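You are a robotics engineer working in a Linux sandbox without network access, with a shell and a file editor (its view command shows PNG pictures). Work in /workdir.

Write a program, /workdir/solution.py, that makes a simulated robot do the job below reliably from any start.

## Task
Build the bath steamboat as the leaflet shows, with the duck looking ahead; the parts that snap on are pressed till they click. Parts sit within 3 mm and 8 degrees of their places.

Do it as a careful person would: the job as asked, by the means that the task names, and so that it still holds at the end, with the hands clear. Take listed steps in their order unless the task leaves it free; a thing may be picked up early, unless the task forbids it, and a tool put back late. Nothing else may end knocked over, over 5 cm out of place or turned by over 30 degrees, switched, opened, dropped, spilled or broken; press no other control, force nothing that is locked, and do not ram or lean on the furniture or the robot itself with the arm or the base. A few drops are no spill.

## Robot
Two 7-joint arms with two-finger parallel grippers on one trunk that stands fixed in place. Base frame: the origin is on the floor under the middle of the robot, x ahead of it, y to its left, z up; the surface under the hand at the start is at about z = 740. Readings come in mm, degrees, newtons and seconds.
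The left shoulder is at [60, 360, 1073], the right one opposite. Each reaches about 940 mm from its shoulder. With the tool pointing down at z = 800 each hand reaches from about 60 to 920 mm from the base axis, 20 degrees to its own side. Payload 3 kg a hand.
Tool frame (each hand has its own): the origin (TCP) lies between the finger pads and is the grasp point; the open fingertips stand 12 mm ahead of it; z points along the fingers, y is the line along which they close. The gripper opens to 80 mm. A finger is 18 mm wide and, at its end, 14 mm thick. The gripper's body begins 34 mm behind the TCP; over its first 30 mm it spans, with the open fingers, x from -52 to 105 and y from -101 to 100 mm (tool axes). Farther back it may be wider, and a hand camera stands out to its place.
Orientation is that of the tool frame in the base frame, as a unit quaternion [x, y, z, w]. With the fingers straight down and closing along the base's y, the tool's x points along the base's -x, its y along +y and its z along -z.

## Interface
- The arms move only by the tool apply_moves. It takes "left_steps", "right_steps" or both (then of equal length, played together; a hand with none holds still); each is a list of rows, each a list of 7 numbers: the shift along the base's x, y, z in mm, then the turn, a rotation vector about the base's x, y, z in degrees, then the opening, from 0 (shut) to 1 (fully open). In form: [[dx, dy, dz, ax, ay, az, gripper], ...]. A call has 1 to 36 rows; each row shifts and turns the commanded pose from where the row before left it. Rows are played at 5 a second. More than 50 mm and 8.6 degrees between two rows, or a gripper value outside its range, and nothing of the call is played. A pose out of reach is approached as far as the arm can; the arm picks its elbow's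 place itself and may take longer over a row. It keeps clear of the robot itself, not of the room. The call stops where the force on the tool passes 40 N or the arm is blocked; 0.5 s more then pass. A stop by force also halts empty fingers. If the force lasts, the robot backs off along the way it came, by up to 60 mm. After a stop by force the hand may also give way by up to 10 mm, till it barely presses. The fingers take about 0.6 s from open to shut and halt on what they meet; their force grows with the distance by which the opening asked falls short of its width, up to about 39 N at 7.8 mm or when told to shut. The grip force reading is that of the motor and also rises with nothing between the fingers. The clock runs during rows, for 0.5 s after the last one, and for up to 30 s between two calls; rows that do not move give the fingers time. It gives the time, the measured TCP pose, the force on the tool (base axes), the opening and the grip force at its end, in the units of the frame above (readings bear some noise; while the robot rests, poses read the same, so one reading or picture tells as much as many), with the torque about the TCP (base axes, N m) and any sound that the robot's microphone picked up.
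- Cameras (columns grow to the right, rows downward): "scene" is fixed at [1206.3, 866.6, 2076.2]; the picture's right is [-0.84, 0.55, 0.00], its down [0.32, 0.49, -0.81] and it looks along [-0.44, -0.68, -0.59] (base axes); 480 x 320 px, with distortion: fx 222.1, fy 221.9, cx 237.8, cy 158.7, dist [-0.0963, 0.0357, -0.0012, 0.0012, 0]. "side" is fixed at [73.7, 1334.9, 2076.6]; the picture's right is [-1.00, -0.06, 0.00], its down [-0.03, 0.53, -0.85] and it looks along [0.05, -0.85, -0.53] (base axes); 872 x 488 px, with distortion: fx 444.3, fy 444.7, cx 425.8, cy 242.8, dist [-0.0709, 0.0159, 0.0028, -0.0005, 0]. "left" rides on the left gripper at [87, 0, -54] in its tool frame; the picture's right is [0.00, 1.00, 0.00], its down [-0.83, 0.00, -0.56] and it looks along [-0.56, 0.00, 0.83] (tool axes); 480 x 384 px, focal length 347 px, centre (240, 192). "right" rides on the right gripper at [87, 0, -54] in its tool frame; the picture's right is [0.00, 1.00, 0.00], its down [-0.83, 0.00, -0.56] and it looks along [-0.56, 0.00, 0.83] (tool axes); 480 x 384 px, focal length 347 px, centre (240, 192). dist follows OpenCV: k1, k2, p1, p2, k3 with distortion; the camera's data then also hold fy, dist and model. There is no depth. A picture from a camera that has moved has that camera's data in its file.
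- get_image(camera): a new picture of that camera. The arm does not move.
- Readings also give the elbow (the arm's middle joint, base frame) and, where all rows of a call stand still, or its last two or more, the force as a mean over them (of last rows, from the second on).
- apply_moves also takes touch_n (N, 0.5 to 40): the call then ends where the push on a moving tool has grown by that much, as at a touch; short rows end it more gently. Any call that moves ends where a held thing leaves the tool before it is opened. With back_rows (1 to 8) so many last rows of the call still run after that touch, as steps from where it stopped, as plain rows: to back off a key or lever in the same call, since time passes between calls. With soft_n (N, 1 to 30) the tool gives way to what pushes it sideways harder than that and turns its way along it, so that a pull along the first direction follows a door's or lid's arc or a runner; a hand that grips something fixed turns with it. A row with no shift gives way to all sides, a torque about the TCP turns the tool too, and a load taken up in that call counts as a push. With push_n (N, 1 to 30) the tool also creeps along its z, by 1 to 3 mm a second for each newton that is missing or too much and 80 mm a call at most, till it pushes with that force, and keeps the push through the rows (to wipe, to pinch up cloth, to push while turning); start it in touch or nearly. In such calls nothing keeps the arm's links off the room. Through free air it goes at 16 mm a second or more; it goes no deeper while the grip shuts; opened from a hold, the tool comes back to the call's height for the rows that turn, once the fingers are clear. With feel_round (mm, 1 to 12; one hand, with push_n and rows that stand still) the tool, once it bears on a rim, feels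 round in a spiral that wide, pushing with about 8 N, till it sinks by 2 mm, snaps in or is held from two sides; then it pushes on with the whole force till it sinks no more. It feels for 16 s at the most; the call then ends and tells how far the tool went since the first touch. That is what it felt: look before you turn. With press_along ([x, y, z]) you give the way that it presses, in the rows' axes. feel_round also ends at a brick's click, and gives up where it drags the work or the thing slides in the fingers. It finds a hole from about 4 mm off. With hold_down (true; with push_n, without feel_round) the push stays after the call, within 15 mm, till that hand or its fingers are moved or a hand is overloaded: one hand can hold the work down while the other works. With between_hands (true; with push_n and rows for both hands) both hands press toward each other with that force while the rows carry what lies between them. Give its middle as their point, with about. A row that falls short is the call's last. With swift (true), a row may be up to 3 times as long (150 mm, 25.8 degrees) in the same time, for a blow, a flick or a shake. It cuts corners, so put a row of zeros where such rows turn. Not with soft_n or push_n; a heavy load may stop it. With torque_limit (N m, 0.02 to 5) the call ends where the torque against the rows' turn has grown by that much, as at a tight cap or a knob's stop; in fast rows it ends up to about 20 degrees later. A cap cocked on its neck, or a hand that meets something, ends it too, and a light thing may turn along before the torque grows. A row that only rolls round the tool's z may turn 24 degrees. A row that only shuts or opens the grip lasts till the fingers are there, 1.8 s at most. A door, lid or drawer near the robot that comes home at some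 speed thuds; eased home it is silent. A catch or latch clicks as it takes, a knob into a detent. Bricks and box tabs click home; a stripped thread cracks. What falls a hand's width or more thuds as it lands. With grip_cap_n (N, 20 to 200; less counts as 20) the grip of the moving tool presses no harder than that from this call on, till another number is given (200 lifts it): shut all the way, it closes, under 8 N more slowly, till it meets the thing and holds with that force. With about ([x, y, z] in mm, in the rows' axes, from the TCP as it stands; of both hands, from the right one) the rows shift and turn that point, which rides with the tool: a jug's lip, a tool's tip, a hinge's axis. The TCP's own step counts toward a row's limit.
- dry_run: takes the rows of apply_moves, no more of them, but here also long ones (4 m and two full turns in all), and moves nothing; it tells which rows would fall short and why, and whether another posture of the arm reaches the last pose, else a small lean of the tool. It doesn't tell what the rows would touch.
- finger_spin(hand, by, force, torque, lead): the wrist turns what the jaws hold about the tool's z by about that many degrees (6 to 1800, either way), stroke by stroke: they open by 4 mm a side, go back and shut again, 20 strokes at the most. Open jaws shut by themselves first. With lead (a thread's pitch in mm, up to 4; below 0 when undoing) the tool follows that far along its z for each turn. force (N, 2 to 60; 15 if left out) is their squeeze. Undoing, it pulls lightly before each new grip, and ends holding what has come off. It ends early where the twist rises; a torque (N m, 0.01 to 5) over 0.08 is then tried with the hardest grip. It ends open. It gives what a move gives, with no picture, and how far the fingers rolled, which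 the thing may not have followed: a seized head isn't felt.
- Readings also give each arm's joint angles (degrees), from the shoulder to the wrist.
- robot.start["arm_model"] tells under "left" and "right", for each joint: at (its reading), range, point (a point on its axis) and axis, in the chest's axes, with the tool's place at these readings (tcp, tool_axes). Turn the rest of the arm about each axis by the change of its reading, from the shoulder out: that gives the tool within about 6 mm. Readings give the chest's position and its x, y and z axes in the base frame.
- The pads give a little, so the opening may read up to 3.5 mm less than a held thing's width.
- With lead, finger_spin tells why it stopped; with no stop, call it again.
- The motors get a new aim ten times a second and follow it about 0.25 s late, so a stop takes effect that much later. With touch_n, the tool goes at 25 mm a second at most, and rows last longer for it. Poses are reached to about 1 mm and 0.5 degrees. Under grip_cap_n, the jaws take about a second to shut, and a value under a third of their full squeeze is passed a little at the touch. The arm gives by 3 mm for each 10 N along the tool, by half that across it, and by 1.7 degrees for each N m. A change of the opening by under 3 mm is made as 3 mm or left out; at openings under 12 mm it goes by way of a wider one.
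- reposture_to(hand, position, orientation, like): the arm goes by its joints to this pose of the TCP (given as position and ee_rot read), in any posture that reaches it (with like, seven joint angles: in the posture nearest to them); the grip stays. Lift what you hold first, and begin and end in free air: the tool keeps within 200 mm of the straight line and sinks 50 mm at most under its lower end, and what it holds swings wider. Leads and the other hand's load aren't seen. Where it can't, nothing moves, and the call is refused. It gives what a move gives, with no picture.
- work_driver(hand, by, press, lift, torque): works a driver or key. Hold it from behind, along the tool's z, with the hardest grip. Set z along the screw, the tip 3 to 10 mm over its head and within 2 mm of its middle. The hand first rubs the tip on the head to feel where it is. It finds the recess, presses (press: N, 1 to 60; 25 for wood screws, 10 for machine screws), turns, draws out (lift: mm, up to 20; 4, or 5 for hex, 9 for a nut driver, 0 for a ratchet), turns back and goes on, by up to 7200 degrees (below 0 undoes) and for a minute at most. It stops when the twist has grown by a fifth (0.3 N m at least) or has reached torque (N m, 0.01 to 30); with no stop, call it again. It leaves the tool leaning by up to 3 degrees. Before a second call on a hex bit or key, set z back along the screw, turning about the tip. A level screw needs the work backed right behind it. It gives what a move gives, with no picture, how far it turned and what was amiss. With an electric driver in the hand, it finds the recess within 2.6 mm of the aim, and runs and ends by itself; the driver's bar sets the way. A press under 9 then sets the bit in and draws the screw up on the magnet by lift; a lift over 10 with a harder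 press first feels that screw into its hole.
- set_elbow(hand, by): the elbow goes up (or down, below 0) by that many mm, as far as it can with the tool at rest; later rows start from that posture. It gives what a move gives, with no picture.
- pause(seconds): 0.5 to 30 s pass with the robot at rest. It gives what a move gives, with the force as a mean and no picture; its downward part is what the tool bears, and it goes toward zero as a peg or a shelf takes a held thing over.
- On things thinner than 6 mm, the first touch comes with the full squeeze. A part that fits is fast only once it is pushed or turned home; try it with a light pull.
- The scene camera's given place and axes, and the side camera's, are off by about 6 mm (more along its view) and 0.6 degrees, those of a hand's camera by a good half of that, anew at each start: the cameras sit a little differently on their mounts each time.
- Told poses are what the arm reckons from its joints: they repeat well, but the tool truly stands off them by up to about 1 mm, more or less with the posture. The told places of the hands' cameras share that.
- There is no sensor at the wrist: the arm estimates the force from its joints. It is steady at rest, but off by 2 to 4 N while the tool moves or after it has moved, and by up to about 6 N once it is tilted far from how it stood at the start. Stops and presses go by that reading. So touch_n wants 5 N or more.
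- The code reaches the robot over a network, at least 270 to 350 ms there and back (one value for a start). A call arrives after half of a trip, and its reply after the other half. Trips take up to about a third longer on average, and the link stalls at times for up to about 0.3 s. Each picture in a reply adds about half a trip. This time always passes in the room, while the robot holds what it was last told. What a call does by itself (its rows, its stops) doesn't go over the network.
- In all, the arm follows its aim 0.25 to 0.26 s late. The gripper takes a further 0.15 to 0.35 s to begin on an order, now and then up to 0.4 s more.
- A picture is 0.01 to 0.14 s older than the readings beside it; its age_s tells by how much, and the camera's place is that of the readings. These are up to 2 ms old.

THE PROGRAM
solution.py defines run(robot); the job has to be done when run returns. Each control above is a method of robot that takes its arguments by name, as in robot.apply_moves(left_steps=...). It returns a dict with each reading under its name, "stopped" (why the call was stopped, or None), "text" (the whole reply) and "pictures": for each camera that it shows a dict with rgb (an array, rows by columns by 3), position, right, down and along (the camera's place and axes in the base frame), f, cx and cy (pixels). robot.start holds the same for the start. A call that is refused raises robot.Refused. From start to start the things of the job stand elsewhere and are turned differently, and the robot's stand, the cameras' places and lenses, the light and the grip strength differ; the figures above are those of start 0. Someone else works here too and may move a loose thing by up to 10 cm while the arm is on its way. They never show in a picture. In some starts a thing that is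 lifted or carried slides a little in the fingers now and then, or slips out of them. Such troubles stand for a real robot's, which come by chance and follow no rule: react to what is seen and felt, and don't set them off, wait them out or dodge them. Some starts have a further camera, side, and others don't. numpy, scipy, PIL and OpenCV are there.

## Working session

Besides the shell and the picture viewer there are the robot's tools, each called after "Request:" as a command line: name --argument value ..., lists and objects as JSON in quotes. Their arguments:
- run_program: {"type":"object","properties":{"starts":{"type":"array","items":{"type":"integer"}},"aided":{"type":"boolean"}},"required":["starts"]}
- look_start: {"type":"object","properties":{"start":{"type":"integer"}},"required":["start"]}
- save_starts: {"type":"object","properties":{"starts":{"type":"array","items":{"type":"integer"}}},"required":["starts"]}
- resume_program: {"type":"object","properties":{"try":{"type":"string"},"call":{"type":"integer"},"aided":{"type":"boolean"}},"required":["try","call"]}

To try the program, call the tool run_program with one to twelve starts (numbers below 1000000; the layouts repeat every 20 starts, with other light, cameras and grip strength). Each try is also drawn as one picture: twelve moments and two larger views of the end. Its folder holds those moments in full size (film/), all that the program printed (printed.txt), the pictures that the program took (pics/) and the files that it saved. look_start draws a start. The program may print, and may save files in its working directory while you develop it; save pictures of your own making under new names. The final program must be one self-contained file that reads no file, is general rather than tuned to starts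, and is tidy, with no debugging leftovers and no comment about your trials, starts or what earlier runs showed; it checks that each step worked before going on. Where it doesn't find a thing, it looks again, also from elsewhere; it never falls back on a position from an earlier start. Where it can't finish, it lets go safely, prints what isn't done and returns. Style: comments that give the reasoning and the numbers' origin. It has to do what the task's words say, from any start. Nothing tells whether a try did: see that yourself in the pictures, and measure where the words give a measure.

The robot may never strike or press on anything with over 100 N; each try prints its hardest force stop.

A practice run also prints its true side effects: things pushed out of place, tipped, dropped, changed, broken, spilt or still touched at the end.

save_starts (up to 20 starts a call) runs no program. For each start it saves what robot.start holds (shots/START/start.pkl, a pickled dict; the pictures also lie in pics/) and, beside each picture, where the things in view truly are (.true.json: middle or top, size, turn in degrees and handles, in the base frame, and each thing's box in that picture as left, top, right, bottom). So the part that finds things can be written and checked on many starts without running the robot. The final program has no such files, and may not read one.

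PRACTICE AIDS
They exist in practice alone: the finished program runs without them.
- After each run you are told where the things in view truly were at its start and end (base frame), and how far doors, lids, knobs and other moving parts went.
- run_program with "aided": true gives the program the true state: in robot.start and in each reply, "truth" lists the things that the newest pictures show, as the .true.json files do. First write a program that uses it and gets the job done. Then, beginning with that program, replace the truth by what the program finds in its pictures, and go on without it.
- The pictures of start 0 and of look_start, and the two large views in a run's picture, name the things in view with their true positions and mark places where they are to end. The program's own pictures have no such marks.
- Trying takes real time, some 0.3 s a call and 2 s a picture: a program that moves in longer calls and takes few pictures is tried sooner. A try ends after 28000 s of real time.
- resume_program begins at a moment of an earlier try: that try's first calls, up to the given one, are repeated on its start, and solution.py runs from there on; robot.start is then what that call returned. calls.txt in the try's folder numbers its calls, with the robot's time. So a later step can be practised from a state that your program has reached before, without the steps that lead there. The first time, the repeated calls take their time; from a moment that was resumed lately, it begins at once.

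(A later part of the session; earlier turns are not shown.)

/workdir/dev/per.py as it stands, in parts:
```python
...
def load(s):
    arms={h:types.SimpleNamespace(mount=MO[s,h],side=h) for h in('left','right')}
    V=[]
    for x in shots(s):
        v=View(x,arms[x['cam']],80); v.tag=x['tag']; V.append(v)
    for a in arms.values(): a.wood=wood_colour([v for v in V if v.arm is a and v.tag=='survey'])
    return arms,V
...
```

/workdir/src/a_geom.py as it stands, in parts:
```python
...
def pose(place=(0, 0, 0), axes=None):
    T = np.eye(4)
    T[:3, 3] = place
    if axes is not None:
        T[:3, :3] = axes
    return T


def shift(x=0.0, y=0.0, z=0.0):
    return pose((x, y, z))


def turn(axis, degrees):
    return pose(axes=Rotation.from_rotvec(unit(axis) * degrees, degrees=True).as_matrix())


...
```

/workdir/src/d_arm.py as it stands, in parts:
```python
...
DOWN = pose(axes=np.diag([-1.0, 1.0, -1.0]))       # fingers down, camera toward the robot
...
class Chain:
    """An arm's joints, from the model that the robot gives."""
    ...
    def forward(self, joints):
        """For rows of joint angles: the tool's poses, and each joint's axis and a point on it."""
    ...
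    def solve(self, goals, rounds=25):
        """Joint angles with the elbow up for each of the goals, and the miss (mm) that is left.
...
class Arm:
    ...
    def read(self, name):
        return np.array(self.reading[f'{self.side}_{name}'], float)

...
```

View /workdir/tmp/v.png

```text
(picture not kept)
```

```bash
cd /workdir; cat > tmp/t.py <<'E'
exec(open('dev/per.py').read())
exec(open('src/d_arm.py').read())
f=sorted(glob.glob('shots/*/start.pkl'))[0]; st=pickle.load(open(f,'rb'))
print(f,[k for k in st if 'left' not in k and 'right' not in k])
chest=pose(st['chest position'],np.transpose(st['chest axes']))
c=Chain(st['arm_model']['left'],chest)
T,ax,pt=c.forward(np.zeros((1,7))); print(ax[0].round(2)); print(pt[0].round(1)); print(T[0].round(2))
G=np.array([shift(700,y,780)@turn(Z,a)@turn(Y,p)@DOWN for y in range(-100,400,25) for a in range(0,360,30) for p in range(-60,61,8)])
t=time.time(); q,e=c.solve(G); print(len(G),time.time()-t,(e<1).mean())
for s in sorted(glob.glob('shots/*/start.pkl'))[:20:4]:
    x=pickle.load(open(s,'rb')); print(s,x['chest position'],x['arm_model']['left']['point'][0],x['left_position'],x['right_position'])
E
python3 tmp/t.py; cat dev/e5.py; sed -n 1,60p runs/007_start0/printed.txt | cut -c1-220
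```

```text
shots/0/start.pkl ['stopped', 'text', 'time', 'chest position', 'chest axes', 'pictures', 'arm_model']
[[ 0.  0. -1.]
 [ 0.  1.  0.]
 [-0.  0. -1.]
 [ 0.  1.  0.]
 [ 0. -0. -1.]
 [ 0.  1. -0.]
 [ 0.  0. -1.]]
[[  59.9  360.  1073. ]
 [  59.9  360.  1073. ]
 [  59.9  360.  1389. ]
 [ 142.4  360.  1389. ]
 [  59.9  360.  1773. ]
 [  59.9  360.  1773. ]
 [ -28.1  360.  1880.1]]
[[   1.      0.     -0.    -28.13]
 [  -0.      1.     -0.    360.01]
 [   0.      0.      1.   1980.06]
 [   0.      0.      0.      1.  ]]
3840 0.24418234825134277 0.8046875
shots/0/start.pkl [-0.1, -0.0, 1073.0] [60.0, 360.0, 0.0] [578.7, 201.3, 1065.0] [622.4, -225.4, 1015.4]
shots/12/start.pkl [0.1, 0.0, 1073.0] [60.0, 360.0, 0.0] [489.7, 281.9, 1012.9] [575.8, -137.8, 1041.9]
shots/16/start.pkl [0.1, 0.0, 1072.9] [60.0, 360.0, 0.0] [650.6, 184.3, 1079.3] [513.4, -244.3, 987.9]
shots/2/start.pkl [-0.0, 0.1, 1073.1] [60.0, 360.0, 0.0] [566.7, 196.4, 1076.0] [615.2, -313.3, 1044.8]
shots/6/start.pkl [0.1, 0.0, 1073.1] [60.0, 360.0, 0.0] [511.3, 237.5, 1038.2] [488.7, -214.5, 1088.2]
def run(robot):
    shots=[]; L=XArm(robot,'left',shots); R=XArm(robot,'right',shots)
    def exact(A,T,**kw):
        A.cmd=A.T(); A.go(T,wait=1,**kw)
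    def truth(A,name):
        r=A.look('t '+name); 
        return {t['name']:t for t in r['truth']}
    R.go(top(450,-450,1000,0),far=True)
    H=shift(740,-13,740)@turn(Z,79)
    jobs=[(L,'motor',shift(710,285,744)@turn(Z,-90),top(0,0,20,0),48,shift(-44,0,6)@turn(Z,180),10),
      (L,'ballast',shift(710,370,744)@turn(Z,-90),top(0,0,15,0),34,shift(29,0,6)@turn(Z,180),8),
      (L,'wheel',shift(780,374,770)@turn(Z,-90),top(0,0,19,0),62,shift(-106,0,30)@turn(Z,180),16),
      (L,'deck',shift(637,302,744)@turn(Z,-90),top(-20,0,23.5,0),56,shift(52,0,28),9),
      (R,'ring',shift(740,-267,744)@turn(Z,9),top(0,0,13.5,0),50,shift(87,0,38)@turn(Z,0),24),
      (L,'cabin',shift(790,227,744)@turn(Z,-76),top(0,0,24,0),62,shift(24,0,38),14),
      (R,'house',shift(554,-249,740)@turn(Z,16),top(0,0,24,0),50,shift(42,0,68),10),
      (R,'roof',shift(752,-348,744)@turn(Z,127-180),top(0,0,23,0),34,shift(42,0,90),9)]
    prev=L
    for A,name,P,G,w,S,depth in jobs:
        print('=====',name)
        if A is not prev: prev.cmd=prev.T(); prev.go(top(450,450*(1 if prev is L else -1),1000,0),far=True)
        prev=A
        if name in('deck','cabin'): pass
        T=P@G; A.cmd=A.T(); A.go(shift(z=130)@T,g=w/80,far=True,tag=name); exact(A,shift(z=40)@T); exact(A,T,step=20); A.grip(0); 
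        got=A.T(); A.go(shift(z=130)@T)
        G=inv(P)@got; G[1,3]=0
        T=H@S@G; A.cmd=A.T(); A.go(shift(z=90)@T,far=True); exact(A,shift(z=depth+6)@T); exact(A,shift(z=depth+3)@T); tr=truth(A,name)
        print({k:(v['centre'],v['yaw'],v['tilt']) for k,v in tr.items() if name[:4] in k or 'hull' in k})
        A.cmd=A.T(); A.go(shift(z=-3)@T,step=3,touch_n=6); f0=None
        for k in range(14):
            A.call([[0,0,-1,0,0,0,0],[0]*7]); F=A.last[A.h+'_wrist_force']
            print('  d',difference(A.T(),T),'F',F,{k:v for k,v in A.last.items() if 'sound' in k or 'heard' in k})
            if F[2]>(30 if name!='wheel' else 12): break
        print(A.last['text'][-400:])
        A.cmd=A.T(); A.go(shift(z=.5)@T); A.grip(min(w,A.last[A.h+'_grip_width']+10)/80); A.go(shift(z=90)@T); tr=truth(A,name+' done')
        for k,v in tr.items():
            if name[:4] in k or 'hull' in k: print(k,v['centre'],v['yaw'],v['tilt'],'in hull',apply(inv(H),v['centre']))
        v=tr['boat hull']; H=shift(v['centre'][0],v['centre'][1],740)@turn(Z,v['yaw'])
    pickle.dump(shots,open('shots.pkl','wb'))
r  at [ 450.  -450.4 1000.4] err [ 0.   -0.4   0.4  -0.11 -0.11  0.23] q [ -4 -20  -9 151  -4  49 -10] F [0.6, 0.4, 0.4] w 79.9 0.0 t 2.1
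===== motor
l motor at [709.5 284.6 893.3] err [-0.5  -0.4  -0.7   0.16  0.   -0.  ] q [ -1  31   8 103  -6  47 -80] F [0.4, -0.4, 0.2] w 48.1 0.1 t 6.4
l  at [709.9 285.1 804. ] err [-0.1   0.1   0.    0.08  0.08  0.16] q [  0  40   7 102  -8  38 -78] F [-0.5, 1.6, -0.2] w 48.1 0.1 t 7.8
l  at [710.4 284.6 765.9] err [ 0.4  -0.4   1.9   0.24  0.24  0.08] q [  0  45   7 100  -8  36 -78] F [-1.0, 0.5, 5.5] w 48.1 0.2 t 9.4
   NOTE left_mean force [-0.46, 0.32, 5.08]
   NOTE right_mean force [1.41, 1.31, 0.21]
l grip at [710.  284.5 765.9] err [ 0.   -0.5   1.9  -0.    0.32  0.08] q [  0  45   7 100  -8  36 -78] F [-0.5, 0.4, 5.0] w 31.1 39.0 t 11.4
l  at [710.  285.  894.6] err [ 0.    0.    0.6  -0.08  0.24  0.08] q [ -2  31   9 103  -6  47 -79] F [0.4, -0.1, -0.4] w 31.1 38.9 t 13.0
l  at [732.1 -55.9 857.3] err [ 0.59  0.78 -0.6  -0.31 -0.38 -0.2 ] q [ 25  63  13  52 -13  66 -65] F [0.6, -0.3, -0.2] w 31.1 39.1 t 16.3
l  at [730.9 -57.7 783.6] err [-0.61 -1.02 -0.3  -0.03  0.   -0.2 ] q [ 26  72  12  47 -13  63 -65] F [1.6, 1.6, 0.8] w 31.1 39.2 t 18.5
l  at [731.5 -56.8 781.2] err [-0.01 -0.12  0.3  -0.03  0.    0.37] q [ 26  72  12  47 -13  63 -65] F [0.2, -0.3, 1.1] w 31.1 38.9 t 19.7
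{'boat hull': ([740.0, -13.0, 760.0], 79.0, 0), 'clockwork motor': ([731.0, -56.0, 782.0], -101.0, 0)}
   STOP stopped in row 6 (left hand): the force on the tool changed by as much as was asked; the commanded pose now lies on the row's line, as far along as the tool got
   NOTE stopped in row 6 (left hand) the force on the tool changed by as much as was asked; the commanded pose now lies on the row's line, as far along as the tool got
l  at [732.4 -56.8 768. ] err [ 0.89 -0.12  3.1  -0.03  0.   -0.2 ] q [ 26  74  12  44 -13  63 -65] F [1.1, -0.2, 3.1] w 31.1 38.8 t 22.6
  d [ 0.69 -0.02  0.   -0.03  0.   -0.12] F [0.5, 0.0, 3.6] {}
  d [ 1.19 -0.32  0.   -0.05 -0.16 -0.12] F [0.4, 0.2, 4.7] {}
  d [ 0.99 -0.22  0.   -0.05 -0.16 -0.12] F [1.8, -0.3, 5.3] {}
  d [ 0.89 -0.22  0.   -0.12 -0.07 -0.11] F [-0.3, 0.0, 8.6] {}
  d [ 0.99 -0.32  0.   -0.12 -0.07 -0.11] F [-0.4, -0.3, 8.9] {}
  d [ 1.29 -0.42  0.   -0.12 -0.07 -0.11] F [-0.5, -0.2, 10.7] {}
  d [ 1.59 -0.82 -0.1  -0.12 -0.07 -0.11] F [-0.8, 1.0, 11.4] {}
  d [ 1.59 -0.82 -0.1  -0.12 -0.07 -0.11] F [0.6, 1.5, 12.9] {}
  d [ 1.59 -0.82 -0.1  -0.12 -0.07 -0.2 ] F [-0.5, -0.5, 13.0] {}
  d [ 1.69 -0.92 -0.1  -0.14 -0.23 -0.2 ] F [-2.8, 0.0, 15.6] {}
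  d [ 2.39 -1.22 -0.1  -0.14 -0.23 -0.2 ] F [-1.3, 2.2, 15.8] {}
  d [ 2.99 -1.32 -0.1  -0.06 -0.32 -0.12] F [-0.3, -1.4, 15.8] {}
  d [ 3.19 -1.52 -0.2   0.1  -0.33 -0.12] F [-3.8, 5.9, 22.5] {}
  d [ 3.39 -1.82 -0.4  -0.06 -0.32 -0.2 ] F [-0.9, -0.5, 19.1] {}
0]
right_wrist_force: [1.0, 0.5, -0.1]
right_ft_torque: [-0.05, 0.01, -0.12]
right_grip_width: 79.9
right_grip_force: 0.0
right_joint angles: [-4.3, -20.2, -8.7, 151.2, -4.4, 48.9, -9.7]
right_elbow: [26.1, -370.0, 1397.9]
left joints allow a turn about the tool's z of: [150.0, -190.0]
chest position: [-0.7, 0.0, 1072.9]
chest axes: [[1.0, 0.0, 0.0006], [0.0, 1.0, -0.0001], [-0.0006, 0.0001, 1.0]]
l  at [731.7 -56.9 767.3] err [ 0.19 -0.22 -1.1  -0.24 -0.46 -0.2 ] q [ 26  73  12  46 -13  61 -65] F [4.1, 0.7, 18.5] w 31.1 38.5 t 41.3
   NOTE left_mean force [1.7, -0.04, -0.46]
   NOTE right_mean force [0.79, 0.32, -0.19]
l grip at [731.  -57.  767.2] err [-0.51 -0.32 -1.2  -0.15 -0.39 -0.2 ] q [ 26  73  12  47 -13  61 -65] F [1.7, -0.2, -0.5] w 41.2 0.0 t 43.2
l  at [728.5 -55.3 844.3] err [ -3.01   1.38 -13.6    0.41   0.37   0.37] q [ 25  64  13  52 -13  66 -64] F [0.4, 0.5, -1.5] w 41.2 0.2 t 44.5
boat hull [739.0, -13.0, 760.0] 79.0 0 in hull [-0.19  0.98 20.  ]
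clockwork motor [730.0, -57.0, 769.0] -101.0 0 in hull [-45.1    1.42  29.  ]
===== ballast
l ballast at [709.  370.  889.8] err [-1.    0.    0.8  -0.41 -0.24 -0.32] q [-10  30  10 105  -6  46 -87] F [0.6, -0.6, 0.6] w 34.2 0.0 t 47.9
l  at [710.8 370.4 797.9] err [ 0.8   0.4  -1.1   0.41  0.24  0.16] q [ -8  40   8 103  -9  38 -85] F [1.0, 0.9, -0.3] w 34.2 0.0 t 49.5
l  at [713.2 369.  771.8] err [ 3.2  -1.   12.8   0.08 -2.51 -0.16] q [ -8  43   8 103 -10  32 -84] F [-4.4, -1.3, 22.7] w 33.1 0.0 t 50.9
   STOP stopped in row 1 (left hand): the force on the tool passed its limit at 40 N (the readings are from after the stop); the commanded pose is now the measured one
   NOTE left_mean force [-2.62, -0.93, 21.37]
   NOTE right_mean force [2.12, 1.21, -0.5]
   NOTE stops so far 1, the hardest at 40 N
   NOTE stopped in row 1 (left hand) the force on the tool passed its limit at 40 N (the readings are from after the stop); the commanded pose is now the measured one
l grip at [711.7 368.7 768.1] err [0. 0. 0. 0. 0. 0.] q [ -8  44   8 103 -10  32 -85] F [-0.4, 1.0, 4.4] w 19.3 39.7 t 52.3
   NOTE stops so far 1, the hardest at 40 N
l  at [709.7 370.7 889. ] err [-0.3   0.7   0.   -0.08 -0.4  -0.08] q [-11  30  11 105  -7  45 -86] F [1.0, 0.3, -1.3] w 0.0 28.3 t 53.8
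   NOTE stops so far 1, the hardest at 40 N
```

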